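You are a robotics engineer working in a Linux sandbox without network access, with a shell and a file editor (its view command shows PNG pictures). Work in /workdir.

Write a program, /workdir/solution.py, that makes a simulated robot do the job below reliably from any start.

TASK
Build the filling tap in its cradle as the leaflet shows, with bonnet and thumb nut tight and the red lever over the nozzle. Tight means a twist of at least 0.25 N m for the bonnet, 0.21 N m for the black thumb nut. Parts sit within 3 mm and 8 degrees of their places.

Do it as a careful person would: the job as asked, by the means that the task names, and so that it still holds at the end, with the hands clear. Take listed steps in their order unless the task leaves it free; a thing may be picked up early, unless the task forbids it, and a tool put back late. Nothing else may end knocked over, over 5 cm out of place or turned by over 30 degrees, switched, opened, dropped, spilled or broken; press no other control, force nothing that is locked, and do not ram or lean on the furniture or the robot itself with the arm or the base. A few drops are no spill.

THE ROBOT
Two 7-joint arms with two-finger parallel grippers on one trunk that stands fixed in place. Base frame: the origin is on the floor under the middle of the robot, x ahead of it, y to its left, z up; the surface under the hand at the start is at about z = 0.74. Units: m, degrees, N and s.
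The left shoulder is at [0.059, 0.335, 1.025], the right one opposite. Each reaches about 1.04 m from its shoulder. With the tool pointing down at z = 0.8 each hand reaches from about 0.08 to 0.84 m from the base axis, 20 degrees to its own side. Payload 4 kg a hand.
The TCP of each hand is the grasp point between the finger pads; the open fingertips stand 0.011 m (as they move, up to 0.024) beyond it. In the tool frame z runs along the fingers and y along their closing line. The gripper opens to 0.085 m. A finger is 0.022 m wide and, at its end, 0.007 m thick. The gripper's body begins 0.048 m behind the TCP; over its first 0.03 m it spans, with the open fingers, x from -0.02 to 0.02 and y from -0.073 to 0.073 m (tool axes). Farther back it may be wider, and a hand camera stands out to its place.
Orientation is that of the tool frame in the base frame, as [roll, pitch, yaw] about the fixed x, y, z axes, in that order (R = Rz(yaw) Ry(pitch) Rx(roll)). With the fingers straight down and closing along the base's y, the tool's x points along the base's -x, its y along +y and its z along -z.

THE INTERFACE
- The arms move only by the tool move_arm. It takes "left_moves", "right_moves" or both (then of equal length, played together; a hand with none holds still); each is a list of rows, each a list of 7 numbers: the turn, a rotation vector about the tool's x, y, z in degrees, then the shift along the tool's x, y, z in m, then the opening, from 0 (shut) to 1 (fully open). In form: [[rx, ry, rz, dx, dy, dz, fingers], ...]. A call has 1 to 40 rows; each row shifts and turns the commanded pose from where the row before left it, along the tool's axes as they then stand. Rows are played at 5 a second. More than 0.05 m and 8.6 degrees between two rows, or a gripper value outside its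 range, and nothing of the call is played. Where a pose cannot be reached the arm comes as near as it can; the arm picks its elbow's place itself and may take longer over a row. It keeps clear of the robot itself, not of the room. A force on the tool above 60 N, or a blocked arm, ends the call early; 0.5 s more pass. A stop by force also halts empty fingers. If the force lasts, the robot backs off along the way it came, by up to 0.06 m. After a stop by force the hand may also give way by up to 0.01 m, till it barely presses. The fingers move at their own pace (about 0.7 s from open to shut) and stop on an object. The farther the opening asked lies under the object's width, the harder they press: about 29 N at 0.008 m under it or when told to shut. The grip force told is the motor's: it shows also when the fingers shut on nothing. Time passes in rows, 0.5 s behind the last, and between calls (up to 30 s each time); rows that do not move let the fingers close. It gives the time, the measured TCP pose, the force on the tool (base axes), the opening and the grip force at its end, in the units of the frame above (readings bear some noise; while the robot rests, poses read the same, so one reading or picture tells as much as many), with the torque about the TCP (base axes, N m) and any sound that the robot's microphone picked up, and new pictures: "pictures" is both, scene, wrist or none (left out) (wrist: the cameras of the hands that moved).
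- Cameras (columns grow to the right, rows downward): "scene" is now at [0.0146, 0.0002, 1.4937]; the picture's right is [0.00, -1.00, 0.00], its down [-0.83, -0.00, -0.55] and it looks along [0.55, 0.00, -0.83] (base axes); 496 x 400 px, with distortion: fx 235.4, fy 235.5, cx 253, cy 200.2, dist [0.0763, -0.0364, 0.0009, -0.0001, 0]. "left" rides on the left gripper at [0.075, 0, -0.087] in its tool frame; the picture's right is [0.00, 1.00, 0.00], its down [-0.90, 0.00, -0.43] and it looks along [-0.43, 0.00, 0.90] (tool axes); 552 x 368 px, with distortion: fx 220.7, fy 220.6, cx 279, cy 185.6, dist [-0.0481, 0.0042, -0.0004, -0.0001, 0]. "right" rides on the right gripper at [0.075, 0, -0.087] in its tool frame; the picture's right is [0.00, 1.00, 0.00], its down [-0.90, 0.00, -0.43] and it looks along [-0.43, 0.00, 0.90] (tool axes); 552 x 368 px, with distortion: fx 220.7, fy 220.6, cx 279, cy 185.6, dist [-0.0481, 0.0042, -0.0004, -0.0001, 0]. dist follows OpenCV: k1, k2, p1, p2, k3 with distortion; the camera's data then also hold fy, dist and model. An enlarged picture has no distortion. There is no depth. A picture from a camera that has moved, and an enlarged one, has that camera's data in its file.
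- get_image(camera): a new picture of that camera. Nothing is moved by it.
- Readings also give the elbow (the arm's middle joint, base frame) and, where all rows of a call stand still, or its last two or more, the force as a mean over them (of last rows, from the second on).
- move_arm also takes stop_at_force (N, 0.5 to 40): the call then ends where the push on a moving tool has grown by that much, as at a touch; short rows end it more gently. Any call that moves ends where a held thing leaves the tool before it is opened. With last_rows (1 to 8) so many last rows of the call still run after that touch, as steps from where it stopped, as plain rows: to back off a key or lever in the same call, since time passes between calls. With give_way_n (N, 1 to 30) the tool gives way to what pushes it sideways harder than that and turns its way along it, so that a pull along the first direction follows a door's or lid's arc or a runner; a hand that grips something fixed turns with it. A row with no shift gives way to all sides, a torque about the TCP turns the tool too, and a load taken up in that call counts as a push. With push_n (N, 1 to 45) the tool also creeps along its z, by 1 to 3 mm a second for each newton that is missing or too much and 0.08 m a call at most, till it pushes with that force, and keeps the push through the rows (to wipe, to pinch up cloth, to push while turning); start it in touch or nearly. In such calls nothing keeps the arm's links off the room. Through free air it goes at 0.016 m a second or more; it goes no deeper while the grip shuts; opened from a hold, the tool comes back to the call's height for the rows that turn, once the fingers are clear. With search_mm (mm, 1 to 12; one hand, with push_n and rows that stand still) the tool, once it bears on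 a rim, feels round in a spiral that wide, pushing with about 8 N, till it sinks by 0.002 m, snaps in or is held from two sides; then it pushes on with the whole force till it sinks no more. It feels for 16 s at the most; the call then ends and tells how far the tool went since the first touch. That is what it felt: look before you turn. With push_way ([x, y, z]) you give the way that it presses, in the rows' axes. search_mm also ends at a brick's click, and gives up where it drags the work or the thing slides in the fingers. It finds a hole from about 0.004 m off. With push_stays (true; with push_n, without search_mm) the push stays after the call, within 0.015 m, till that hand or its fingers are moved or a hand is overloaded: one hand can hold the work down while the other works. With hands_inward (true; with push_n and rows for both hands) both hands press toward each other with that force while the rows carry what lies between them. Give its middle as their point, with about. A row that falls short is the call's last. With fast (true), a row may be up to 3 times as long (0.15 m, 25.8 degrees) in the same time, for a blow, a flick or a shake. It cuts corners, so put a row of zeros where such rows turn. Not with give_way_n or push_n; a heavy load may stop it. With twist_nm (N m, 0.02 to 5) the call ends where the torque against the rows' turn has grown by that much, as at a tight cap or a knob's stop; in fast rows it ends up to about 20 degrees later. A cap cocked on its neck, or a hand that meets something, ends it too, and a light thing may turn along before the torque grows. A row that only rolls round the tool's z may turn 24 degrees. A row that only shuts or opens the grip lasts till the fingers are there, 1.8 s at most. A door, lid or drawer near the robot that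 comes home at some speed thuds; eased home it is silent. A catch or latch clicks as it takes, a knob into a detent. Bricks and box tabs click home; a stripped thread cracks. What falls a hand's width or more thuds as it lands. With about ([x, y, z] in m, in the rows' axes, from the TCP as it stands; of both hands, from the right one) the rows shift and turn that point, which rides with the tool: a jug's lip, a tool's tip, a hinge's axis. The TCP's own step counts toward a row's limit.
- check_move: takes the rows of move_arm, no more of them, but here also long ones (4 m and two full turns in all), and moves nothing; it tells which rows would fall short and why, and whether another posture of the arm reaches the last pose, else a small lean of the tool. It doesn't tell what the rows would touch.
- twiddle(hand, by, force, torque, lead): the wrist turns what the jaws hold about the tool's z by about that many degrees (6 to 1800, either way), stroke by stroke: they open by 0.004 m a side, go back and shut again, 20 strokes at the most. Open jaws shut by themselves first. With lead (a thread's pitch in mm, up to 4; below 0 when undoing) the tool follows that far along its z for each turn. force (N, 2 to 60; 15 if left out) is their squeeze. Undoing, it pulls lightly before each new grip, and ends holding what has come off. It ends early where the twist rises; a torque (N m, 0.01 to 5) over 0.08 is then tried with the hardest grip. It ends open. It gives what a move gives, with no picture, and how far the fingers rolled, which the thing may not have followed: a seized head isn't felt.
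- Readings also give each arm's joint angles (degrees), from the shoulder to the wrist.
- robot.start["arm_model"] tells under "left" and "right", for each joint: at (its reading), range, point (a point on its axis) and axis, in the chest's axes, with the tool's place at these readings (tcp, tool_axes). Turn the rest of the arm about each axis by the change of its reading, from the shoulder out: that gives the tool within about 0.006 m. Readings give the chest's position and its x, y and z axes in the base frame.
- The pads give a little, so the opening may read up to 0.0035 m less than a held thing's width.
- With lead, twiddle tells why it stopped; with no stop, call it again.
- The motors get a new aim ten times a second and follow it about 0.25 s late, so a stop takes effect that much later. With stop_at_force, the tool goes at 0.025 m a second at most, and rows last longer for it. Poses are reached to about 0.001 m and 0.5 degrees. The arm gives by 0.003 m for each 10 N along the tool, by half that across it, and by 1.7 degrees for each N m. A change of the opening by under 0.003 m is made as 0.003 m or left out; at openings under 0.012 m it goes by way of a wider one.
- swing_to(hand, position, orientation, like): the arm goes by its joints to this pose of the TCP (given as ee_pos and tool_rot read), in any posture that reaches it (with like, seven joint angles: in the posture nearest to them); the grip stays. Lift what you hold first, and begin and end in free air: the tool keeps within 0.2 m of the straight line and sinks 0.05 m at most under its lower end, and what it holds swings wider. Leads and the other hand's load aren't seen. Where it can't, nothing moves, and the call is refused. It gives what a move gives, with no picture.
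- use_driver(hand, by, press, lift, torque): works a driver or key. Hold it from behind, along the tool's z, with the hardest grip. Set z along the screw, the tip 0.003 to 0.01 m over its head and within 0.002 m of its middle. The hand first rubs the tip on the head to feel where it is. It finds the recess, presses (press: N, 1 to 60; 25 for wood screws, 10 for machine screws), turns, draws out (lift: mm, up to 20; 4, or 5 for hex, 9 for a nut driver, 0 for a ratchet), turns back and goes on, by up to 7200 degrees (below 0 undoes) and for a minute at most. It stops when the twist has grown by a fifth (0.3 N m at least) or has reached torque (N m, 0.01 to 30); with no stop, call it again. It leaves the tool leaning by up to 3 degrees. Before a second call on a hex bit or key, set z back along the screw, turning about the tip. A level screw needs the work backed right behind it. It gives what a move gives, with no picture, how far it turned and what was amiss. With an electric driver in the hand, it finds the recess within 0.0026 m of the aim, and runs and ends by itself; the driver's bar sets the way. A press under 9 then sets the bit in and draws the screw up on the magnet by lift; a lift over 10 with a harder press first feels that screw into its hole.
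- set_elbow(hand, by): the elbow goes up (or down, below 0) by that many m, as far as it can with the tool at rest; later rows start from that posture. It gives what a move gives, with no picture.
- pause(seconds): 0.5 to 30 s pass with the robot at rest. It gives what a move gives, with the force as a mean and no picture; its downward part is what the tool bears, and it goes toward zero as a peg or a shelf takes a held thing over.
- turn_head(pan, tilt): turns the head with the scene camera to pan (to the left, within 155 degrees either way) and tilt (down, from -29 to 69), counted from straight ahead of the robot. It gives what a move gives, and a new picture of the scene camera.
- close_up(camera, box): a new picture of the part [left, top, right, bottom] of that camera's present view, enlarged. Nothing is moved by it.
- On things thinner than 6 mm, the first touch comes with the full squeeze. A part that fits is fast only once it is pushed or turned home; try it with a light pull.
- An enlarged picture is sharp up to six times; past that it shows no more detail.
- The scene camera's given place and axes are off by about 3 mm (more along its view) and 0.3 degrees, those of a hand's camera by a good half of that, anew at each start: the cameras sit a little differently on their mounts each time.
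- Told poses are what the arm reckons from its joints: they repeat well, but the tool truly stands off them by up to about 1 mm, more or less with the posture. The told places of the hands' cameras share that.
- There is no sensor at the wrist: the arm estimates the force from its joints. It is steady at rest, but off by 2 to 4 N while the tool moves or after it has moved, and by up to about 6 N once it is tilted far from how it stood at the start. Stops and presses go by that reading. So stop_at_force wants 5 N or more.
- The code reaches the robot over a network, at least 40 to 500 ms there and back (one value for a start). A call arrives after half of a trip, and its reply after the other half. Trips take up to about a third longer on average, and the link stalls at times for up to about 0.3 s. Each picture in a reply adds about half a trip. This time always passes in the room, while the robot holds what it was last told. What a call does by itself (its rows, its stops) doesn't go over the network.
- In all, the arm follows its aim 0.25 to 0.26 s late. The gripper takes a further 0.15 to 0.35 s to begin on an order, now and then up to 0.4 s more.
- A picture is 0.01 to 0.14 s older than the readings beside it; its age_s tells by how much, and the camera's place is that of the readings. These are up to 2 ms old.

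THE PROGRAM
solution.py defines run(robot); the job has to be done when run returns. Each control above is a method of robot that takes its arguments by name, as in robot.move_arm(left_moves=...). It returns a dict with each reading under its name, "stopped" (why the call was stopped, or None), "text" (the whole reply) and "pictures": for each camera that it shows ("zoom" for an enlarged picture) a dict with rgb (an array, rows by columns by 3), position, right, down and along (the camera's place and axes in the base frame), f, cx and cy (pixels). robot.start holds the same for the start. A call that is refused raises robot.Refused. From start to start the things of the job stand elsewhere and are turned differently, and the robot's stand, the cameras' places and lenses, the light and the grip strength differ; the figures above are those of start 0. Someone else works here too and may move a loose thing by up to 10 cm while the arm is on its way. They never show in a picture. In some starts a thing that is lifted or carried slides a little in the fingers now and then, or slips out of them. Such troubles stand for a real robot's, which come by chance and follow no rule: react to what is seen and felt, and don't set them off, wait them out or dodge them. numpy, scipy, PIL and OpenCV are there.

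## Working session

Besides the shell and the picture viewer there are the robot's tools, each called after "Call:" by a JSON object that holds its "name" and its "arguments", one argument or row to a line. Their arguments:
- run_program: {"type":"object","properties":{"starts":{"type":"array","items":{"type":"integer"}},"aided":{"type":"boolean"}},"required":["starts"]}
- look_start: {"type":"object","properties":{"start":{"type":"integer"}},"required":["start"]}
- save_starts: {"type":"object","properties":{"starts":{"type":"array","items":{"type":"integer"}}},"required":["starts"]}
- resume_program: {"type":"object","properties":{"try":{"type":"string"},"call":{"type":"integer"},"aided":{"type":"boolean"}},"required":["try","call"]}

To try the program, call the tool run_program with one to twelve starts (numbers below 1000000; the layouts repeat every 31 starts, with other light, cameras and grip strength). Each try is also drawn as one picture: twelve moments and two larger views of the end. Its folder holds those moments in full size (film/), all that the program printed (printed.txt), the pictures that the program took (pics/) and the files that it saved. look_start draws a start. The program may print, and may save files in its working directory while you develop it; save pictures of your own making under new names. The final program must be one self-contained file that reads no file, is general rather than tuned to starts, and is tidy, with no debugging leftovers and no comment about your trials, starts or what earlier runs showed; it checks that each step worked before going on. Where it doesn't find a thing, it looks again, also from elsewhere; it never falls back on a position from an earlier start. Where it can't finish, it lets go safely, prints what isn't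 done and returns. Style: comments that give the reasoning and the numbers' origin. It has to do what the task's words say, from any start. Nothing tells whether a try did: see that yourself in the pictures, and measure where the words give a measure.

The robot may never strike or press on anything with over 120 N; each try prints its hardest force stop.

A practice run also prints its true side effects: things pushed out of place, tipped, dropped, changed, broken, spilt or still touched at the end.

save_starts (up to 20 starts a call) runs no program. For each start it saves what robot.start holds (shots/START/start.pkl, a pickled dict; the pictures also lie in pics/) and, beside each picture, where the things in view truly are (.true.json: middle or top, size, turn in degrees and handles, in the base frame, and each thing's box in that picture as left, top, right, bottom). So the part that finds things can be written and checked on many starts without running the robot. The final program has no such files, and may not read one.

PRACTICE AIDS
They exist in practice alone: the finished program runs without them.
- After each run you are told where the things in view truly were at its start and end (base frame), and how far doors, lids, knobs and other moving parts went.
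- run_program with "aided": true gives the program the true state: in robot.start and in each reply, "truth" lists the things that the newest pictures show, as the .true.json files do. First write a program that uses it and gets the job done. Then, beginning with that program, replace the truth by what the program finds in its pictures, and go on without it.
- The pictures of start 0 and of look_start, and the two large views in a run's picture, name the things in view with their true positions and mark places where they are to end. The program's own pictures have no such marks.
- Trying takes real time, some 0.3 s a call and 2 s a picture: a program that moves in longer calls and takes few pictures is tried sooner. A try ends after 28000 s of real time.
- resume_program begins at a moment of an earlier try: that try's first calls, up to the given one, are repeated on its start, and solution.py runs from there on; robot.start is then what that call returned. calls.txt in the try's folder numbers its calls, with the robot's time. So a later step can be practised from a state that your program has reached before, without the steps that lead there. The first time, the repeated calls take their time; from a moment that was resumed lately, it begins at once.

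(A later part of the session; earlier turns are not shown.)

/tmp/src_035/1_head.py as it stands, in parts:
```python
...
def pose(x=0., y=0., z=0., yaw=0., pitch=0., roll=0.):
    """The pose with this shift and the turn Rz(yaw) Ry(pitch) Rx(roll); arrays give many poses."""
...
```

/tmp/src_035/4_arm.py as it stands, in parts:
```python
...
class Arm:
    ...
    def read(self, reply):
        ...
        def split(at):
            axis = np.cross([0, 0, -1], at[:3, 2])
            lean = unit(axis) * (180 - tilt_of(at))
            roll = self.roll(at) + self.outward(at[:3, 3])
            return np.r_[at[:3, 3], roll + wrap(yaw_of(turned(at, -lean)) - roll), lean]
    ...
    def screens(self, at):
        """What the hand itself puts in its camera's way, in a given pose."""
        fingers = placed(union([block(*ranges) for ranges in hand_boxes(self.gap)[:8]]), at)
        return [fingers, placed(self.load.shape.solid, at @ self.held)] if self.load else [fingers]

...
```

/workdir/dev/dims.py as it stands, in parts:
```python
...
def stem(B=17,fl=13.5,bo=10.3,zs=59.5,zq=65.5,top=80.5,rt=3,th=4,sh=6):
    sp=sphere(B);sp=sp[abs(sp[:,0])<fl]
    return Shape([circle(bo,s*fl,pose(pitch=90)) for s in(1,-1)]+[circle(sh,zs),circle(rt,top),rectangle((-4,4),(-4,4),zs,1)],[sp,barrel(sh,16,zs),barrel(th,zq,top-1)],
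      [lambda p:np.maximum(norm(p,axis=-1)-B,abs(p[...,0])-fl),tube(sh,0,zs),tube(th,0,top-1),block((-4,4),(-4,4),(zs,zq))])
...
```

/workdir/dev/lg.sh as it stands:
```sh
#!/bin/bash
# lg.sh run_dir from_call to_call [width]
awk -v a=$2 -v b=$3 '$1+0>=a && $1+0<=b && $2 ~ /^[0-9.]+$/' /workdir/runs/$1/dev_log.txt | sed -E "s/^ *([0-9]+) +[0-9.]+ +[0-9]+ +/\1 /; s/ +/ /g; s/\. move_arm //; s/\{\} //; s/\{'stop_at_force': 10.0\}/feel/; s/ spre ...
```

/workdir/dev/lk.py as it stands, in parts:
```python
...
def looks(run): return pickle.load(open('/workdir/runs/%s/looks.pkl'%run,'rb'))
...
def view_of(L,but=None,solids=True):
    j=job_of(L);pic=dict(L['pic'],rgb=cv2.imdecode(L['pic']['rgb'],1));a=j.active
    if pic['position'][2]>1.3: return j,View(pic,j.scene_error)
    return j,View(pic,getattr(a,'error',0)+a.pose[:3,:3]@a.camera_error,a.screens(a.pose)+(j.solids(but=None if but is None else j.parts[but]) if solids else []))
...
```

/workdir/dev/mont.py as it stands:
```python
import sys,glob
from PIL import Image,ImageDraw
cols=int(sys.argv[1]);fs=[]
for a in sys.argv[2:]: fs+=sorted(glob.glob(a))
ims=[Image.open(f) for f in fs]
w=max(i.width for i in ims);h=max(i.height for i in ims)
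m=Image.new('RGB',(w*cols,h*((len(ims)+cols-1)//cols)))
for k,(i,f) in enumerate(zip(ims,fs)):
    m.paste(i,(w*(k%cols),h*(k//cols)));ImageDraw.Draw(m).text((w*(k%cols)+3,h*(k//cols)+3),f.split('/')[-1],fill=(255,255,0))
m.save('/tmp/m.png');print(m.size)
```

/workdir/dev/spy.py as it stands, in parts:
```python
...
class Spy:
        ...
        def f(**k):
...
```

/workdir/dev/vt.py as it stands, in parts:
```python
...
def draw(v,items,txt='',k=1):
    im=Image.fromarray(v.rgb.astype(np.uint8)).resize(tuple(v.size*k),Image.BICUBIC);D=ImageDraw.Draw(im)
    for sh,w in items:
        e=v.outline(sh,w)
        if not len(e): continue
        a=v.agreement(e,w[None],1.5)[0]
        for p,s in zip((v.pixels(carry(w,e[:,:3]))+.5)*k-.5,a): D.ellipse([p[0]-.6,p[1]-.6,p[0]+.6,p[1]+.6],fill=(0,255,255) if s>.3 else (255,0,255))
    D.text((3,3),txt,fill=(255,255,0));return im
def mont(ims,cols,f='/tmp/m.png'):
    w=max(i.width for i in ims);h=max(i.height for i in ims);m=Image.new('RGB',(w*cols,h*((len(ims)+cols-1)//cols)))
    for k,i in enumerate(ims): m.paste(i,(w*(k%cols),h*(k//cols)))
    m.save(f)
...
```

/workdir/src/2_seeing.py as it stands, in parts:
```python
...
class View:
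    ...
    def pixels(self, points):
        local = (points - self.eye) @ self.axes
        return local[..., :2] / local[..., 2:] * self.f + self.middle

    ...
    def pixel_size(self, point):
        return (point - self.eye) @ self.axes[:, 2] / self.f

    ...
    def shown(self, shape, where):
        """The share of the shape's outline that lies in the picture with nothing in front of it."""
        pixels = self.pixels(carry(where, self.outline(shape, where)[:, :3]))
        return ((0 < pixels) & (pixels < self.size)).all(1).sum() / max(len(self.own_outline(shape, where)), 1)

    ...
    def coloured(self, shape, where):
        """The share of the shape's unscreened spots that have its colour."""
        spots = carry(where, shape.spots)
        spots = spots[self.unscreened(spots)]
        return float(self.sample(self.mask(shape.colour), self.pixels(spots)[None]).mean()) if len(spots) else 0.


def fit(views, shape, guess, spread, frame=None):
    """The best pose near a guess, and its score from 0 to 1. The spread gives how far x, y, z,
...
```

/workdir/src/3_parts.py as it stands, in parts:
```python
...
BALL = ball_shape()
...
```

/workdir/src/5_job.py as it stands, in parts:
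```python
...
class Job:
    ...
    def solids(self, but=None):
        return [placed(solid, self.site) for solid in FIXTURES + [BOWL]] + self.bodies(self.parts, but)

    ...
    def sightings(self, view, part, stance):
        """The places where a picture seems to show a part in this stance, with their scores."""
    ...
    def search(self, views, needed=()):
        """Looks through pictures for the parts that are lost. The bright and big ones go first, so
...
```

View /tmp/m.png

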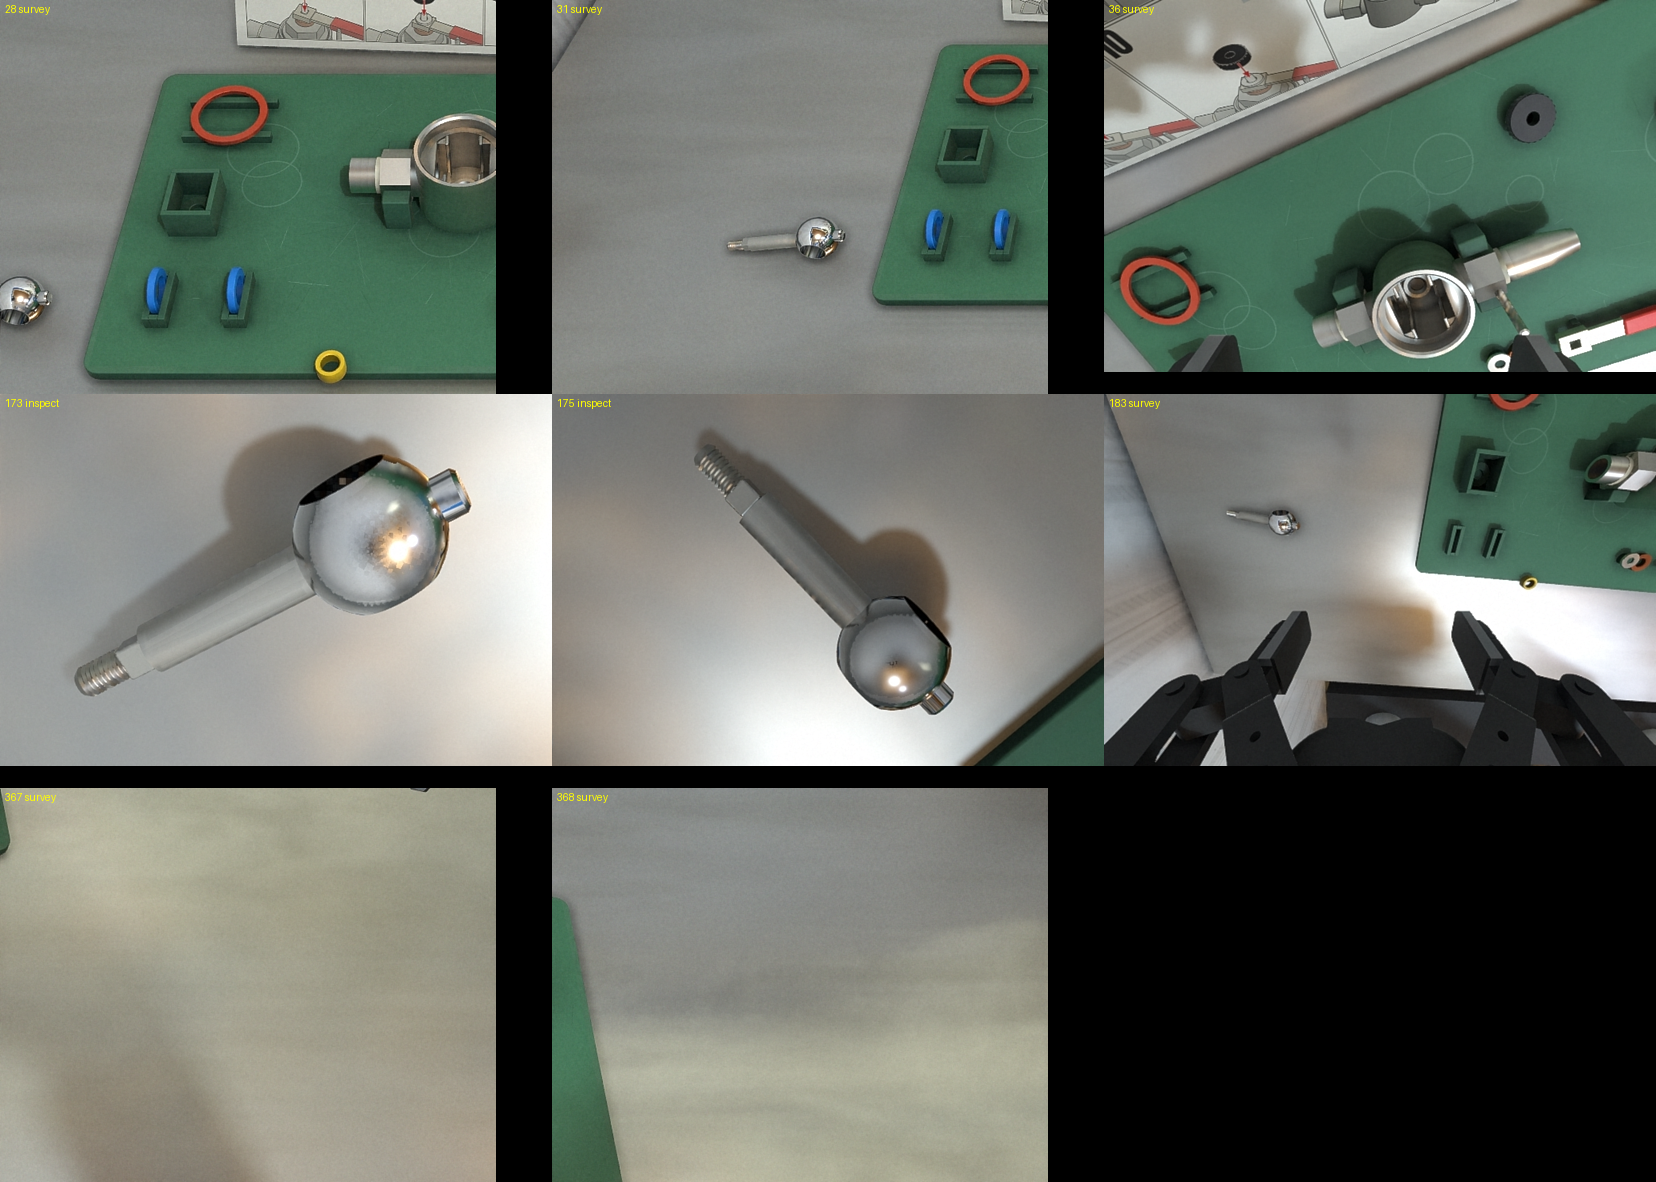

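```bash
cd /workdir && cat > /tmp/t10.py <<'E'
exec(open('/workdir/dev/lk.py').read())
L=looks('036_start80');ims=[]
for l in L:
    if l['call'] in (31,112,156,171,183,207,209) and l['tag']=='survey':
        j,v=view_of(l,but=2);p=j.stem
        tr=j.site@(pose(-308.5,-95.7,-10,180) if l['call']<180 else pose(-441,-92,-10,179))@p.fallen.rest
        if v.shown(p.shape,tr)<.3: continue
        w,s=fit([v],p.shape,tr,(8,8,0,8,0,0));t=time.time()
        j.stem.where=None
        S=list(j.sightings(v,p,p.fallen))
        print(l['call'],'true',(inv(j.site)@w)[:3,3],'%.2f'%s,'ball %.2f'%fit([v],BALL,w,(2,2,0,0,0,0))[1],'px %.2f'%v.pixel_size(w[:3,3]),'shown %.2f col %.2f'%(v.shown(p.shape,w),v.coloured(p.shape,w)),'%.0fs'%(time.time()-t),[((inv(j.site)@a)[:2,3].round().tolist(),round(c,2)) for a,b,c in S])
        c=v.pixels(w[None,:3,3])[0];im=draw(v,[(p.shape,w)],'',3).crop((int(3*c[0]-330),int(3*c[1]-170),int(3*c[0]+220),int(3*c[1]+170)));ims.append(im)
mont(ims,3)
E
python3 /tmp/t10.py
```

```text
31 true [-308.05  -96.41    7.1 ] 0.36 ball 0.37 px 0.82 shown 1.00 col 1.00 13s [([-308.0, -96.0], 0.36), ([-307.0, -98.0], 0.34), ([-307.0, -100.0], 0.32), ([-302.0, -122.0], 0.24), ([-306.0, -96.0], 0.3), ([-261.0, 41.0], 0.21), ([-384.0, -96.0], 0.19), ([-312.0, -117.0], 0.18)]
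112 true [-308.06  -96.43    7.1 ] 0.36 ball 0.37 px 0.82 shown 1.00 col 1.00 13s [([-308.0, -96.0], 0.35), ([-306.0, -98.0], 0.33), ([-308.0, -96.0], 0.36), ([-302.0, -123.0], 0.23), ([-261.0, 42.0], 0.21), ([-261.0, 7.0], 0.16), ([-314.0, -118.0], 0.17), ([-307.0, -105.0], 0.27)]
156 true [-308.04  -96.45    7.1 ] 0.36 ball 0.37 px 0.82 shown 1.00 col 1.00 13s [([-307.0, -97.0], 0.37), ([-307.0, -98.0], 0.34), ([-307.0, -100.0], 0.32), ([-302.0, -123.0], 0.21), ([-306.0, -96.0], 0.3), ([-261.0, -52.0], 0.16), ([-311.0, -117.0], 0.18), ([-257.0, -126.0], 0.16)]
171 true [-307.93  -95.23    7.1 ] 0.48 ball 0.61 px 0.73 shown 1.00 col 1.00 11s [([-308.0, -95.0], 0.48), ([-308.0, -95.0], 0.48), ([-308.0, -95.0], 0.48), ([-276.0, -169.0], 0.26), ([-257.0, -168.0], 0.24), ([-178.0, -150.0], 0.28), ([-245.0, -164.0], 0.26), ([-276.0, -169.0], 0.26)]
183 true [-438.22  -92.21    7.1 ] 0.36 ball 0.32 px 1.31 shown 1.00 col 1.00 11s [([-438.0, -92.0], 0.36), ([-438.0, -91.0], 0.36)]
207 true [-439.35  -88.27    7.1 ] 0.26 ball 0.31 px 0.71 shown 0.67 col 0.86 12s [([-261.0, -171.0], 0.25), ([-178.0, -150.0], 0.27), ([-274.0, -168.0], 0.26), ([-308.0, -190.0], 0.2), ([-274.0, -172.0], 0.24), ([-271.0, -58.0], 0.19)]
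```

View /tmp/m.png

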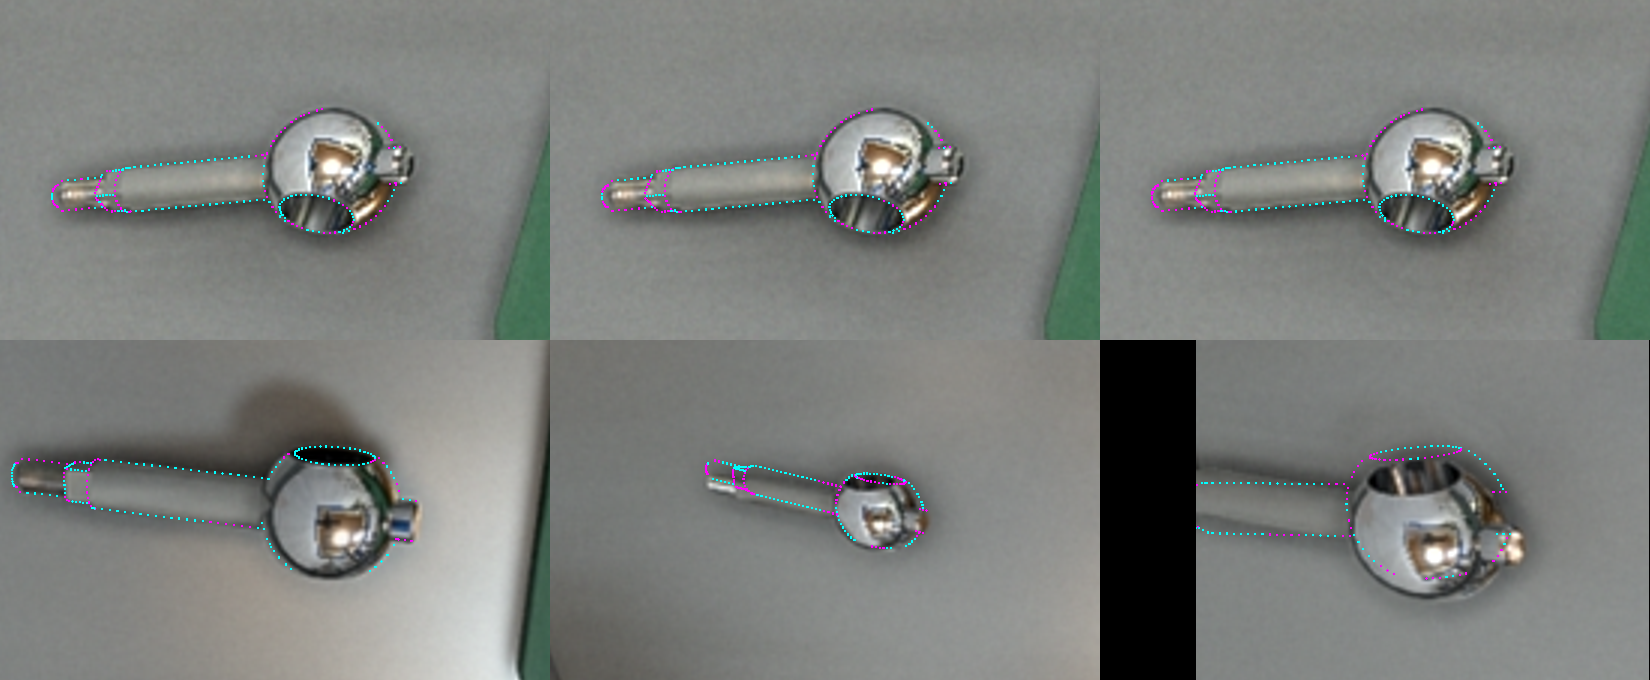

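```bash
cd /workdir && grep -n "found\|TROUBLE fit_part" runs/036_start69/dev_log.txt | sed -E 's/ +/ /g' | cut -c1-200 | head -40; n=$(grep "slipped" runs/036_start69/dev_log.txt | head -1 | awk '{print $1}'); dev/lg.sh 036_start69 $((n-9)) $((n+75)) 170 | grep -v "fit#.*0\.[012][0-9] \["
```

```text
37: 30 83.8 240 found 60s ring [-209 -93 16 1]; ring [-154 -93 16 0]; stem None; gasket [-190 75 8 0]; bonnet [175 22 0 46]; packing [-246 59 0 0]; collar [ -7 -147 0 0]; lever [103 -99 8 -1]; washer 
38: 34 83.8 380 found 63s stem None;
40: 36 152.6 420 found 11s stem None;
43: 39 173.1 454 found 15s stem None;
46: 42 195.9 486 found 15s stem None;
48: 44 214.4 513 found 15s stem [ 124 -102 17 87] FALLEN;
152: 96 340.8 662 TROUBLE fit_part it is not where it was seen before
155: 98 346.1 682 found 16s stem None FALLEN;
174: 106 400.6 789 found 44s stem None FALLEN;
175: 110 400.6 870 found 62s stem None FALLEN;
177: 112 469.4 900 found 11s stem None FALLEN;
180: 115 489.4 927 found 14s stem None FALLEN;
183: 118 512.3 955 found 14s stem None FALLEN;
185: 120 529.8 981 found 16s stem None FALLEN;
188: 123 552.5 1011 found 17s stem None FALLEN;
191: 126 575.8 1043 found 19s stem None FALLEN;
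194: 129 601.2 1079 found 19s stem None FALLEN;
197: 132 625.8 1113 found 20s stem None FALLEN;
200: 135 652.2 1146 found 17s stem None FALLEN;
203: 138 677.2 1177 found 16s stem None FALLEN;
205: 146 697.2 1310 found 95s stem None FALLEN;
231: 155 752.9 1351 TROUBLE fit_part it slipped out of the fingers
235: 158 756.9 1376 found 17s stem None;
259: 166 814.2 1451 found 6s stem [-30 -92 20 81];
287: 175 843.8 1479 TROUBLE fit_part it slipped out of the fingers
291: 178 848.2 1505 found 16s stem None;
313: 186 906.4 1585 found 6s stem [-29 -91 20 88];
146 found 95s stem None FALLEN;
146 > fetch [ball stem]
146 < plan [right, [[-30.77 -93.85 107.46 159.33 -6. 180.], [-0.25 -0.67 112.46 90.09 -6. 180.]], 0.01]
146 > inspect [ball stem, right, 42.50]
147 r 14 tcp [-32.04 -107.7 146.95] h 87.6 lean 0.2 gap 16.1 F [0.4 -0.4 -1.1] Mz -0.17 
149 r 11 tcp [-16.14 -97.69 147.35] h 162.8 lean 0.1 gap 16.1 F [1.6 0.5 -1.1] Mz 0.03 
150 fit#51 ball stem 0.43 [-31.95 -95.52 20.2 71.36 0. 0.]
150 fit#52 ball stem 0.41 [-31.98 -95.49 20.2 79.83 0. 0.]
150 fit#53 ball stem 0.37 [-32. -95.49 20.2 107.76 0. 0.]
150 fit#54 ball stem 0.41 [-32.04 -95.48 20.2 141.13 0. 0.]
150 fit#55 ball stem 0.43 [-31.95 -95.52 20.2 71.43 0. 0.]
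150 fit#56 ball stem 0.57 [-32.35 -95.69 21.65 69.23 0.39 0.27]
150 fit#57 BALL 0.36 [-32.32 -95.53 23.19 71.43 0. 0.]
151 fit#59 brown collar 0.61 [-7.62 -148.6 0. -0. 0. 0.]
151 fit#60 washer 0.74 [39.46 -100.61 8. -0. 0. 0.]
151 < plan [right, [[-31.24 -95.76 107.46 161.43 -6. 180.], [-0.25 -0.67 112.46 90.09 -6. 180.]], 0.01]
152 r 2 tcp [-30.94 -95.7 148.35] h 161.6 lean 6.2 gap 16.1 F [1.9 -0.6 0.7] Mz 0.00 
153 r 10 feel tcp [-31.04 -95.1 108.05] h 161.5 lean 6.2 gap 16.1 F [1.8 0.3 1.2] Mz 0.27 
154 r 2 tcp [-31.14 -95. 108.35] h 161.1 lean 6.2 gap 8.1 F [1.7 -0.1 0.5] Mz 0.22 
154 > insert [right]
154 > bring [right]
154 < plan [right, [[-0.25 -0.11 169.75 90.09 -6. 180.], [-0.25 -0.11 113.35 90.09 -6. 180.]], 0.00]
155 r 10 tcp [-30.94 -94.7 175.25] h 161.1 lean 6.3 gap 0.0 F [1.2 0.8 0.] Mz 0.14 STOP row 5 the held thing left the tool; 
155 TROUBLE bring it slipped out of the fingers
155 TROUBLE insert it slipped out of the fingers
155 TROUBLE fit_part it slipped out of the fingers
156 r 2 tcp [-31.04 -94.9 175.05] h 161.1 lean 6.2 gap 8.1 F [0.3 0.6 -0.1] Mz 0.07 
156 > fit_part [ball stem]
157 r 7 tcp [-24.34 -107.09 189.45] h 120.6 lean 0.0 gap 85.3 F [1.6 1.8 -1.3] Mz 0.16 
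158 found 17s stem None;
158 > search_tap [ball stem]
159 r 9 tcp [13.83 -13.28 147.25] h 63.2 lean 0.1 gap 85.3 F [1.4 0. -0.4] Mz 0.02 
161 r 14 tcp [34.83 -4.47 147.65] h 162.8 lean 0.2 gap 85.3 F [0. 0.9 -0.9] Mz 0.06 
162 fit#68 ball stem 0.30 [-43.31 13.45 79.21 161.91 -0.25 -1.24]
163 r 15 tcp [386.76 -372.45 279.95] h 74.9 lean 0.3 gap 85.3 F [1.4 1.1 -0.4] Mz 0.15 
166 found 6s stem [-30 -92 20 81];
166 > fetch [ball stem]
166 < plan [right, [[-29.73 -92.06 107.46 171.1 -6. 180.], [-0.25 -0.67 112.46 90.09 -6. 180.]], 0.01]
166 > inspect [ball stem, right, 55.09]
167 r 14 tcp [-27.94 -106.89 147.55] h 100.6 lean 0.1 gap 15.6 F [0.3 0.1 -1.] Mz -0.07 
169 r 11 tcp [-15.64 -93.19 147.25] h 175.3 lean 0.0 gap 15.6 F [1.4 0.7 -0.3] Mz 0.11 
170 fit#80 ball stem 0.50 [-30.88 -94.34 20.2 81.27 0. 0.]
170 fit#81 ball stem 0.42 [-30.93 -94.3 20.2 98.67 0. 0.]
170 fit#82 ball stem 0.40 [-30.92 -94.3 20.2 121.37 0. 0.]
170 fit#83 ball stem 0.41 [-30.96 -94.29 20.2 143.61 0. 0.]
170 fit#84 ball stem 0.49 [-30.86 -94.35 20.2 81.57 0. 0.]
170 fit#85 ball stem 0.56 [-31.31 -94.41 20.76 81.28 0.21 0.47]
170 fit#86 BALL 0.45 [-30.99 -94.27 21.79 81.57 0. 0.]
171 fit#88 brown collar 0.61 [-7.49 -149.03 0. -0. 0. 0.]
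171 fit#89 red lever 0.45 [101.49 -100.83 8. 0.13 0. 0.]
171 fit#90 washer 0.72 [39.55 -101.09 8. -0. 0. 0.]
171 fit#91 black thumb nut 0.61 [99.99 108.31 0. -0. 0. 0.]
171 < plan [right, [[-30.12 -94.45 107.46 171.57 -6. 180.], [-0.25 -0.67 112.46 90.09 -6. 180.]], 0.01]
172 r 3 tcp [-30.04 -94.39 148.55] h 171.3 lean 5.9 gap 15.6 F [1.1 0.1 -1.6] Mz 0.19 
173 r 10 feel tcp [-29.94 -94.69 107.75] h 171.3 lean 5.8 gap 15.6 F [0.6 0.2 0.1] Mz 0.05 
174 r 2 tcp [-30.04 -94.89 107.85] h 171.4 lean 5.9 gap 8.1 F [-0.8 -0.3 1.3] Mz 0.01 
174 > insert [right]
174 > bring [right]
174 < plan [right, [[-0.25 -0.87 169.25 90.09 -6. 180.], [-0.25 -0.87 112.85 90.09 -6. 180.]], 0.00]
175 r 10 tcp [-30.04 -94.29 159.45] h 171.4 lean 6.0 gap 0.0 F [1.1 1.3 0.] Mz 0.10 STOP row 4 the held thing left the tool; 
175 TROUBLE bring it slipped out of the fingers
175 TROUBLE insert it slipped out of the fingers
175 TROUBLE fit_part it slipped out of the fingers
176 r 2 tcp [-29.94 -94.49 159.65] h 171.4 lean 6.0 gap 8.1 F [1.3 0.8 0.5] Mz 0.10 
176 > fit_part [ball stem]
177 r 9 tcp [-23.44 -106.89 190.05] h 120.4 lean 0.4 gap 84.8 F [1.5 -0.6 -1.1] Mz 0.12 
178 found 16s stem None;
178 > search_tap [ball stem]
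179 r 9 tcp [13.73 -13.98 145.85] h 63.0 lean 0.4 gap 84.8 F [1. 1.4 -0.3] Mz -0.01 
181 r 14 tcp [34.43 -4.37 147.15] h 163.0 lean 0.0 gap 84.8 F [1.8 -0.2 -0.6] Mz 0.02 
183 r 15 tcp [387.16 -371.75 280.05] h 74.7 lean 0.1 gap 84.8 F [0.8 0.3 -0.7] Mz 0.05 
186 found 6s stem [-29 -91 20 88];
186 > fetch [ball stem]
186 < plan [right, [[-28.46 -90.79 107.46 178.25 -6. 180.], [-0.25 -0.67 112.46 90.09 -6. 180.]], 0.01]
186 > inspect [ball stem, right, 62.68]
187 r 14 tcp [-25.24 -105.79 146.75] h 107.6 lean 0.3 gap 16.1 F [0.6 -0.4 0.5] Mz 0.21 
189 r 11 tcp [-13.94 -89.79 147.05] h -177.1 lean 0.2 gap 16.1 F [2.2 0.7 -2.3] Mz 0.07 
190 fit#109 ball stem 0.44 [-29.53 -92.79 20.2 89.68 0. 0.]
190 fit#110 ball stem 0.44 [-29.61 -92.77 20.2 98.83 0. 0.]
190 fit#111 ball stem 0.40 [-29.61 -92.78 20.2 128.86 0. 0.]
190 fit#112 ball stem 0.41 [-29.62 -92.77 20.2 158.66 0. 0.]
190 fit#113 ball stem 0.44 [-29.53 -92.79 20.2 89.73 0. 0.]
190 fit#114 ball stem 0.54 [-29.86 -92.97 21.95 86.61 0.26 0.27]
190 fit#115 BALL 0.47 [-30. -92.89 23.31 86.61 0.26 0.27]
191 fit#117 brown collar 0.63 [-7.58 -148.84 0. -0. 0. 0.]
191 fit#118 washer 0.67 [39.45 -100.67 8. -0. 0. 0.]
191 < plan [right, [[-28.69 -92.64 109.2 176.58 -6.27 -179.74], [-0.25 -0.67 112.46 90.09 -6. 180.]], 0.01]
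192 r 3 tcp [-29.14 -92.89 148.45] h 176.4 lean 6.2 gap 16.1 F [1.5 -0.5 -1.5] Mz 0.07 
193 r 9 feel tcp [-28.24 -93.09 109.45] h 176.4 lean 6.2 gap 16.1 F [0.3 0.9 -0.9] Mz 0.15 
194 r 2 tcp [-28.24 -93.09 109.95] h 176.4 lean 6.1 gap 7.5 F [0.1 0.3 -0.4] Mz 0.17 
194 > insert [right]
194 > bring [right]
194 < plan [right, [[-0.25 -1.29 169.6 90.09 -6. 180.], [-0.25 -1.29 113.2 90.09 -6. 180.]], 0.00]
195 r 10 tcp [-28.24 -92.39 231.55] h 176.5 lean 6.2 gap 7.5 F [-0.2 -0.4 -2.6] Mz -0.05 
196 r 13 tcp [0.03 -25.98 230.55] h 90.2 lean 6.0 gap 7.5 F [0.6 1.1 -2.3] Mz 0.08 
196 > check_hold [right]
197 fit#119 ball stem 0.54 [-0.88 -24.65 143.44 0.32 0.1 0.]
197 fit#120 ball stem 0.55 [-0.87 -24.7 143.16 0.45 0.08 0.09]
197 fit#121 BALL 0.60 [-0.89 -24.28 144.96 0.32 0.1 0.]
197 held [-7.85 -0.54 86.77 90. 0. 174.]
198 fit#123 CASTING 0.64 [-0.77 -0.13 0. 0.16 0. 0.]
198 fit#124 CASTING 0.64 [-0.76 -0.13 0. 0.16 0. 0.]
198 < plan [right, [[-0.22 -1.39 168.71 90.16 -6. 180.], [-0.22 -1.39 112.31 90.16 -6. 180.]], 0.00]
199 r 2 tcp [0.14 -1.09 229.75] h 90.0 lean 6.6 gap 7.5 F [1.1 0.2 -1.4] Mz -0.01 
200 r 14 feel tcp [-0.36 -0.69 168.95] h 90.0 lean 6.0 gap 7.5 F [-0.3 -0.2 -1.9] Mz 0.08 
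200 < bring [-0.22 -1.39 112.31 90.16 -6. 180.]
201 r 13 feel tcp [0.44 -0.19 114.95] h 90.0 lean 6.0 gap 7.5 F [1.3 -0.8 3.] Mz 0.21 
202 r 2 tcp [0.54 -0.19 114.95] h 90.0 lean 6.0 gap 7.5 F [1.9 -0.4 0.9] Mz 0.20 
203 r 12 {'push_n': 10} tcp [-0.06 0.31 115.05] h 89.9 lean 6.2 gap 7.5 F [0.2 1. 8.6] Mz 0.04 
204 r 2 tcp [0.44 -0.49 115.05] h 89.9 lean 6.1 gap 7.5 F [2.4 -0.2 -0.1] Mz 0.01 
205 r 2 feel tcp [0.34 -0.49 115.05] h 89.9 lean 6.0 gap 7.5 F [1.6 -0.5 3.9] Mz 0.02 
206 r 2 tcp [0.34 -0.59 115.05] h 89.9 lean 6.0 gap 7.5 F [2.3 -0.1 0.6] Mz 0.00 
207 r 2 tcp [0.44 -0.69 115.05] h 89.9 lean 6.0 gap 13.5 F [2.1 0.5 -2.] Mz -0.01 
207 > settle [ball stem]
207 > look_at_tap [ball stem]
208 r 4 tcp [-0.06 -0.19 146.45] h 90.0 lean 6.0 gap 13.5 F [-0.3 0.7 -1.4] Mz 0.15 
209 r 2 tcp [-0.48 -15.19 146.35] h 88.2 lean 0.6 gap 60.1 F [0.9 0. -1.] Mz 0.21 
211 r 14 tcp [16.04 2.1 147.25] h -171.7 lean 1.6 gap 60.1 F [0.1 0.1 -1.9] Mz 0.11 
212 fit#125 ball stem 0.52 [-0.33 0.4 26.01 1.72 0.44 -0.07]
212 fit#126 ball stem 0.52 [-0.38 0.42 25.98 -1.43 0.45 -0.08]
212 < look_at_tap [0.44 0.52 26.01 1.55 0.44 -0.07]
212 > fit_part [red gasket]
212 > fetch [red gasket]
212 < plan [left, [[-215.7 74.25 30.76 90. -6. 180.], [-26.76 -0.94 93.26 90.16 -6. 180.]], 0.44]
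213 r 16 tcp [386.89 -373.04 279.25] h 74.8 lean 0.4 gap 60.1 F [2. 0.8 -1.4] Mz 0.19 
213 > inspect [red gasket, left, 12.24]
214 l 16 tcp [-202.98 69.13 148.15] h 13.3 lean 6.3 gap 16.9 F [-0.2 2.7 -1.9] Mz -0.02 
216 l 12 tcp [-188.49 58.41 148.05] h 88.7 lean 5.2 gap 16.9 F [0.9 1.6 0.4] Mz -0.15 
217 fit#127 red gasket 0.79 [-190.2 74.43 8. -0. 0. 0.]
217 fit#128 red gasket 0.79 [-190.21 74.43 8. -0. 0. 0.]
217 fit#129 red gasket 0.81 [-190.29 74.37 7.27 0. 0.55 0.2]
218 fit#130 yellow packing 0.71 [-246.44 58.46 0. -0. 0. 0.]
218 < plan [left, [[-216.21 73.68 30.76 90. -6. 180.], [-26.76 -0.94 93.26 90.16 -6. 180.]], 0.37]
219 l 2 tcp [-215.08 74.64 148.05] h 89.9 lean 6.4 gap 16.9 F [0.3 0.4 -0.5] Mz -0.02 
220 l 25 feel tcp [-214.98 75.74 30.35] h 89.8 lean 6.0 gap 16.9 F [0.9 0.8 -0.1] Mz -0.01 
221 l 2 tcp [-214.98 75.64 30.25] h 89.8 lean 6.1 gap 8.3 F [0.9 0.8 -0.1] Mz -0.01 
221 > insert [left]
221 > bring [left]
221 < plan [left, [[-26.77 0.31 132.25 90.16 -6. 180.], [-26.77 0.31 92.75 90.16 -6. 180.]], 0.01]
222 l 9 tcp [-214.48 74.44 147.95] h 89.8 lean 6.9 gap 8.3 F [-1.4 0. 0.3] Mz -0.03 
223 l 7 tcp [-26.07 -24.64 147.55] h 89.8 lean 5.9 gap 8.3 F [-0.4 0.3 -1.] Mz 0.14 
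223 > check_hold [left]
224 fit#131 red gasket 0.58 [-1.39 -22.88 125.44 0.01 0. -0.1]
224 fit#132 red gasket 0.62 [-1.41 -22.99 125.29 -0.54 -1.86 0.06]
224 held [-0.33 25.37 22.19 90. 0. 174.]
225 fit#133 CASTING 0.73 [-0.18 -0.21 0. 0.11 0. 0.]
225 fit#134 CASTING 0.73 [-0.18 -0.21 0. 0.12 0. 0.]
225 < plan [left, [[-25.55 -2.25 132.1 90.11 -6. 180.], [-25.55 -2.25 92.6 90.11 -6. 180.]], 0.01]
226 l 2 tcp [-25.14 -1.47 147.15] h 89.9 lean 5.9 gap 8.3 F [0.3 0.1 -0.2] Mz -0.12 
227 l 5 feel tcp [-25.24 -1.67 132.15] h 89.9 lean 6.0 gap 8.3 F [0.4 -0.8 -0.5] Mz 0.14 
227 < bring [-25.55 -2.25 92.6 90.11 -6. 180.]
228 l 9 feel tcp [-25.94 -1.37 92.55] h 89.9 lean 6.0 gap 8.3 F [0.1 0.6 1.3] Mz 0.12 
229 l 2 tcp [-25.94 -1.27 92.85] h 89.9 lean 6.0 gap 12.7 F [-0.1 0.7 1.5] Mz 0.13 
229 > settle [red gasket]
229 > look_at_tap [red gasket]
230 l 5 tcp [-26.04 -1.67 147.65] h 89.9 lean 6.0 gap 13.3 F [-0.3 0.3 -1.2] Mz -0.07 
```

```bash
cd /workdir && cat > dev/stemset.py <<'E'
# collects survey views with the stem's true place, and candidate sightings
exec(open('/workdir/dev/lk.py').read())
from multiprocessing import Pool
def items(run):
    L=looks(run);lines=open('/workdir/runs/%s/dev_log.txt'%run).read().split('\n')
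    good=[]
    for l in lines:
        m=re.search(r'fit#\d+ ball stem ([\d.]+) \[(.*?)\] spread \(1, 1, 0',l)
        if m and float(m.group(1))>.38: good.append((int(l.split()[0]),[float(x) for x in m.group(2).split()]))
    if not good: return []
    first=good[0];out=[];seen=set()
    for k,l in enumerate(L):
        if l['tag']=='survey' and l['call']<first[0]:
            key=tuple(np.round(np.r_[l['pic']['position'],l['pic']['cx']/300,l['pic']['cy']/300],1))
            if key not in seen: seen.add(key);out.append((run,k,first[1]))
    return out
def one(it):
    run,k,true=it;L=looks(run);l=L[k]
    later=[x for x in L if x['tag']=='inspect'][0]
    st=dict(l['state'],parts=[(w if n!=2 else None,False,False) for n,(w,*_) in enumerate(later['state']['parts'])])
    if l['call']>later['call']: st['parts'][:2]=l['state']['parts'][:2]
    l=dict(l,state=st);j,v=view_of(l,but=2);v.screens=(j.active.screens(j.active.pose) if l['pic']['position'][2]<1.3 else [])+j.solids();p=j.stem;C=[]
    for stance in p.upright,p.fallen:
        C+=[(w,stance is p.fallen,s) for w,_,s in j.sightings(v,p,stance)]
    return dict(run=run,look=l,true=j.site@pose(*true),cands=C)
if __name__=='__main__':
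    runs=[f.split('/')[3] for f in sorted(glob.glob('/workdir/runs/03[156]*/looks.pkl'))]
    its=sum([items(r) for r in runs],[]);print(len(its),flush=True)
    with Pool(2) as p: R=p.map(one,its,1)
    pickle.dump(R,open('/tmp/stemset.pkl','wb'))
E
OMP_NUM_THREADS=1 OPENBLAS_NUM_THREADS=1 timeout 3000 python3 dev/stemset.py
```

```text
154
Still running in the background as job /tmp/bash_jobs.1000/f036c69e65fa (pid 10009).
```

```bash
cd /workdir && python3 dev/mont.py 3 runs/036_start71/f11[56]_*.jpg runs/036_start71/f12[01]_*.jpg; grep -h "held" runs/036_start*/dev_log.txt | grep -v "left the tool" | awk '{print}' | head -0; for r in runs/03[0-6]_start*; do grep -A3 "check_hold" $r/dev_log.txt | grep -A2 "fit#.*washer.*2.5, 1.2" | sed -E 's/ +/ /g; s/spread.*//' | cut -d' ' -f5-20 | tr '\n' '|' | cut -c1-220; echo " $r"; done
```

```text
(1656, 744)
fit#152 washer 0.57 [165.54 -29.66 123.21 -15. 0.07 -0.07] |fit#153 washer 0.57 [166.23 -30.83 121.24 -12.99 -3.3 -3.17] |held [ -0.78 0.47 24.01 135. 0. 180. ]|
 runs/030_start32
fit#104 washer 0.54 [-12.39 -21.8 122.58 -0.83 0.05 -0.09] |fit#105 washer 0.57 [-13.28 -23.3 120.05 -2.8 2.78 -5.24] |held [ -0.01 0.51 24.25 60. 0. 180. ]|
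 runs/030_start37
fit#102 washer 0.49 [ 14.18 -22.7 121.86 -0.49 -0.12 0.19] |fit#103 washer 0.50 [ 14.43 -23.1 121.15 -0.7 -0.65 -0.69] |held [ -1.29 0.35 25.36 119.97 1.5 177.4 ]|
 runs/030_start38
fit#139 washer 0.51 [ 12.12 -21.8 122.88 -15.67 -0.07 0.21] |fit#140 washer 0.54 [ 13.12 -23.27 120.21 -13.54 -5.04 -2.91] |held [ -0.48 0.23 24.16 135. 0. 180. ]|
 runs/030_start39
fit#117 washer 0.53 [ 12.22 -22.1 122.43 29.65 -0.4 -0. ] |fit#118 washer 0.56 [ 12.99 -23.37 120.2 27.74 -0.93 -5.07] |held [ -0.95 0.14 24.6 90. 0. 180. ]|
 runs/030_start46
fit#117 washer 0.50 [ -5.96 -24.65 122.95 14.91 0.09 0.05] |fit#118 washer 0.52 [ -6.45 -26.21 120.57 16.63 3.58 -4.53] |held [ 0.07 0.52 24.18 60. 0. 180. ]|
 runs/031_start32
fit#107 washer 0.53 [ -6.44 -24.94 122.53 14.7 -0.1 0.17] |fit#108 washer 0.46 [ -5.96 -23.65 124.3 16.72 1.17 1.26] |held [ -0.9 0.49 24.3 60. 0. 180. ]|
 runs/031_start33
fit#142 washer 0.53 [-13.06 -21.68 122.8 -0.13 -0.09 -0.05] |fit#143 washer 0.53 [-13.27 -22.08 122.18 -2.11 -0.77 -1. ] |held [ -1.35 -0.14 24.93 60. 0. 180. ]|
 runs/031_start34
fit#104 washer 0.50 [-13.93 -21.82 122.37 -0.27 -0.04 -0.14] |fit#105 washer 0.52 [-14.7 -23.17 120.16 -2.12 1.59 -5.12] |held [ -1.13 -0.22 24.96 60. 0. 180. ]|
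 runs/031_start35
fit#119 washer 0.52 [ 13.9 -21. 121.85 -15.17 0.07 0.21] |fit#120 washer 0.54 [ 14.83 -22.39 119.37 -13.56 -4.49 -3.4 ] |held [ -0.3 0.71 25.18 135. 0. 180. ]|
 runs/031_start36
 runs/031_start38
fit#105 washer 0.52 [ 12.79 -21.8 123.05 -15.85 0.07 -0.21] |fit#106 washer 0.55 [ 13.62 -23.17 120.66 -15.63 -3.23 -4.43] |held [ -1.03 0.56 23.98 135. 0. 180. ]|
 runs/031_start41
fit#113 washer 0.52 [ 12.6 -22.46 121.61 29.47 -0.2 -0.3 ] |fit#114 washer 0.56 [ 13.55 -24.01 118.91 29.86 -0.85 -5.7 ] |held [ -0.88 -0.33 24.82 90. 0. 180. ]|
 runs/031_start46
 runs/032_start35
fit#11 washer 0.56 [ 12.67 -22.04 122.87 -15.47 0.07 0.21] |fit#12 washer 0.58 [ 13. -22.58 122.02 -13.72 -1.01 -0.47] |held [ -0.58 0.67 23.96 135. 0. 180. ]|
 runs/033_start35
fit#4 washer 0.50 [-13.58 -23.07 121.5 -30.37 0. 0. ] |fit#5 washer 0.51 [-14.33 -24.24 119.53 -32.04 -1.06 -5.12] |held [ -2.37 0.19 25.83 90. 0. 180. ]|
 runs/034_start35
fit#120 washer 0.41 [246.33 -31.13 123.88 -0.1 0.1 0.1 ] |fit#121 washer 0.44 [246.35 -31.48 123.18 1.62 2.09 -3.1 ] |held [ -0.8 1.02 22.56 90. 0. 180. ]|--|fit#175 washer 0.42 [245.78 -31.09 121.93 0. -0.2 -0.1 ] |fit#
 runs/035_start38
 runs/035_start39
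 runs/035_start42
fit#142 washer 0.49 [ 12.52 -22.96 121.69 0.02 -0.01 -0.22] |fit#143 washer 0.51 [ 13.77 -25.12 118.22 -1.73 -4.05 -5.79] |held [ -1.47 -0.35 25.24 120. 0. -180. ]|
 runs/035_start43
fit#107 washer 0.43 [184.34 -9.1 125.69 -29.86 -0. -0.14] |fit#108 washer 0.50 [185.88 -14.62 118.38 -30.46 -6.01 -5.39] |held [ -4.91 -0.57 28.11 135.62 6.01 174.75]|--|fit#252 washer 0.52 [ 265.38 -111.42 122.11 -59.76
 runs/035_start44
fit#128 washer 0.49 [-14.4 -21.86 122.24 -15.71 -0.22 0.04] |fit#129 washer 0.50 [-15.14 -23.18 120.05 -17.18 1.02 -4.82] |held [ -1.01 -0.55 25.39 75. 0. 180. ]|
 runs/035_start45
fit#100 washer 0.43 [ -75.79 -130.61 124.7 -30.17 0.12 0.19] |fit#101 washer 0.50 [ -76.62 -131.09 123.67 -31.88 3.17 -5.43] |held [ -1.71 0.15 23.66 61.73 -3.05 174.38]|--|fit#425 washer 0.46 [ -75.88 -130.77 122.04 45.
 runs/035_start47
 runs/035_start48
fit#120 washer 0.48 [ -7.65 -23.88 125.03 13.42 -0.1 0.17] |fit#121 washer 0.50 [ -7.57 -23.51 125.53 14.81 -0.33 0.76] |held [ -1.14 0.17 22. 60. 0. 180. ]|
 runs/036_start63
fit#187 washer 0.52 [ 10.26 -22.17 126.61 -0.59 -0.09 0.05] |fit#188 washer 0.52 [ 10.23 -22.16 126.63 -1.2 0.41 -0.24] |held [ -1.27 -0.31 21. 119.97 1.5 177.4 ]|
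 runs/036_start69
fit#115 washer 0.35 [ 14.8 -22.7 126.5 -15.75 0. 0.14] |fit#116 washer 0.44 [ 15.42 -23.94 124.53 -13.65 -4.45 -3.78] |held [ -3.64 1.13 22.4 132.89 4.44 176.08]|
 runs/036_start71
fit#108 washer 0.52 [-13.32 -22.86 125.05 -0.24 -0.01 0.22] |fit#109 washer 0.53 [-13.73 -23.77 123.61 -2.11 1.17 -4.18] |held [ -1.08 0.39 21.88 60. -0. 180. ]|
 runs/036_start73
fit#126 washer 0.51 [ 13.62 -21.59 125.01 -30.59 0.26 0.15] |fit#127 washer 0.52 [ 14.32 -22.7 122.96 -32.51 -4.22 -0.98] |held [ -0.52 0.78 22.16 150. 0. 180. ]|
 runs/036_start75
fit#115 washer 0.51 [-13.87 -21.77 125.25 -0.53 0.04 0.14] |fit#116 washer 0.55 [-14.79 -23.26 122.76 -2.14 2.94 -4.82] |held [ -0.45 0.02 22.08 60. 0. 180. ]|
 runs/036_start78
fit#109 washer 0.48 [-13.91 -21.81 124.93 -0.4 0.17 0.1 ] |fit#110 washer 0.48 [-14.67 -23.13 122.78 -2.43 2.25 -4.52] |held [ -0.78 0. 22.5 60. 0. 180. ]|
 runs/036_start79
 runs/036_start80
fit#116 washer 0.53 [-14.36 -22.64 124.28 -1. -0.17 -0.1 ] |fit#117 washer 0.54 [-15.07 -23.91 122.24 -3.05 1.96 -4.51] |held [ -0.65 0.02 22.35 60. 0. -180. ]|
 runs/036_start81
fit#118 washer 0.50 [ 12.27 -21.42 125.47 -15.3 -0. -0.28] |fit#119 washer 0.51 [ 13.28 -23.03 122.75 -13.07 -4.89 -4.11] |held [ -0.07 0.51 21.36 135. 0. 180. ]|
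 runs/036_start82
```

View /tmp/m.png

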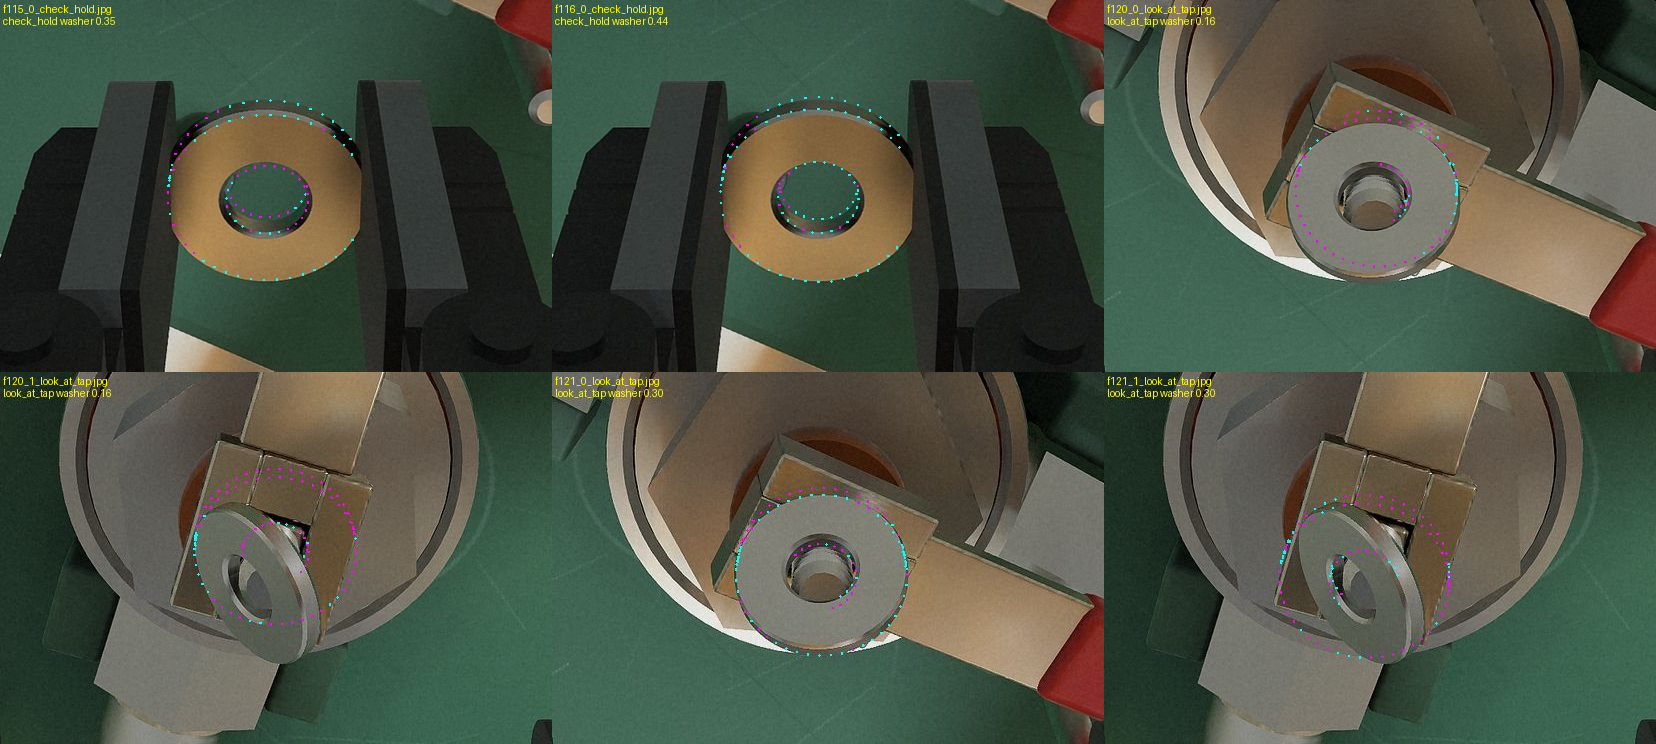

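```bash
cat /tmp/bash_jobs.1000/f036c69e65fa/rc /tmp/bash_jobs.1000/f036c69e65fa/stderr 2>&1; ls -la /tmp/stemset.pkl; ps aux | grep stemset | head
```

```text
0
-rw-r--r-- 1 agent agent 38794625 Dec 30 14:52 /tmp/stemset.pkl
agent    10401  0.0  0.0   4320  2668 ?        S    15:00   0:00 grep stemset
```

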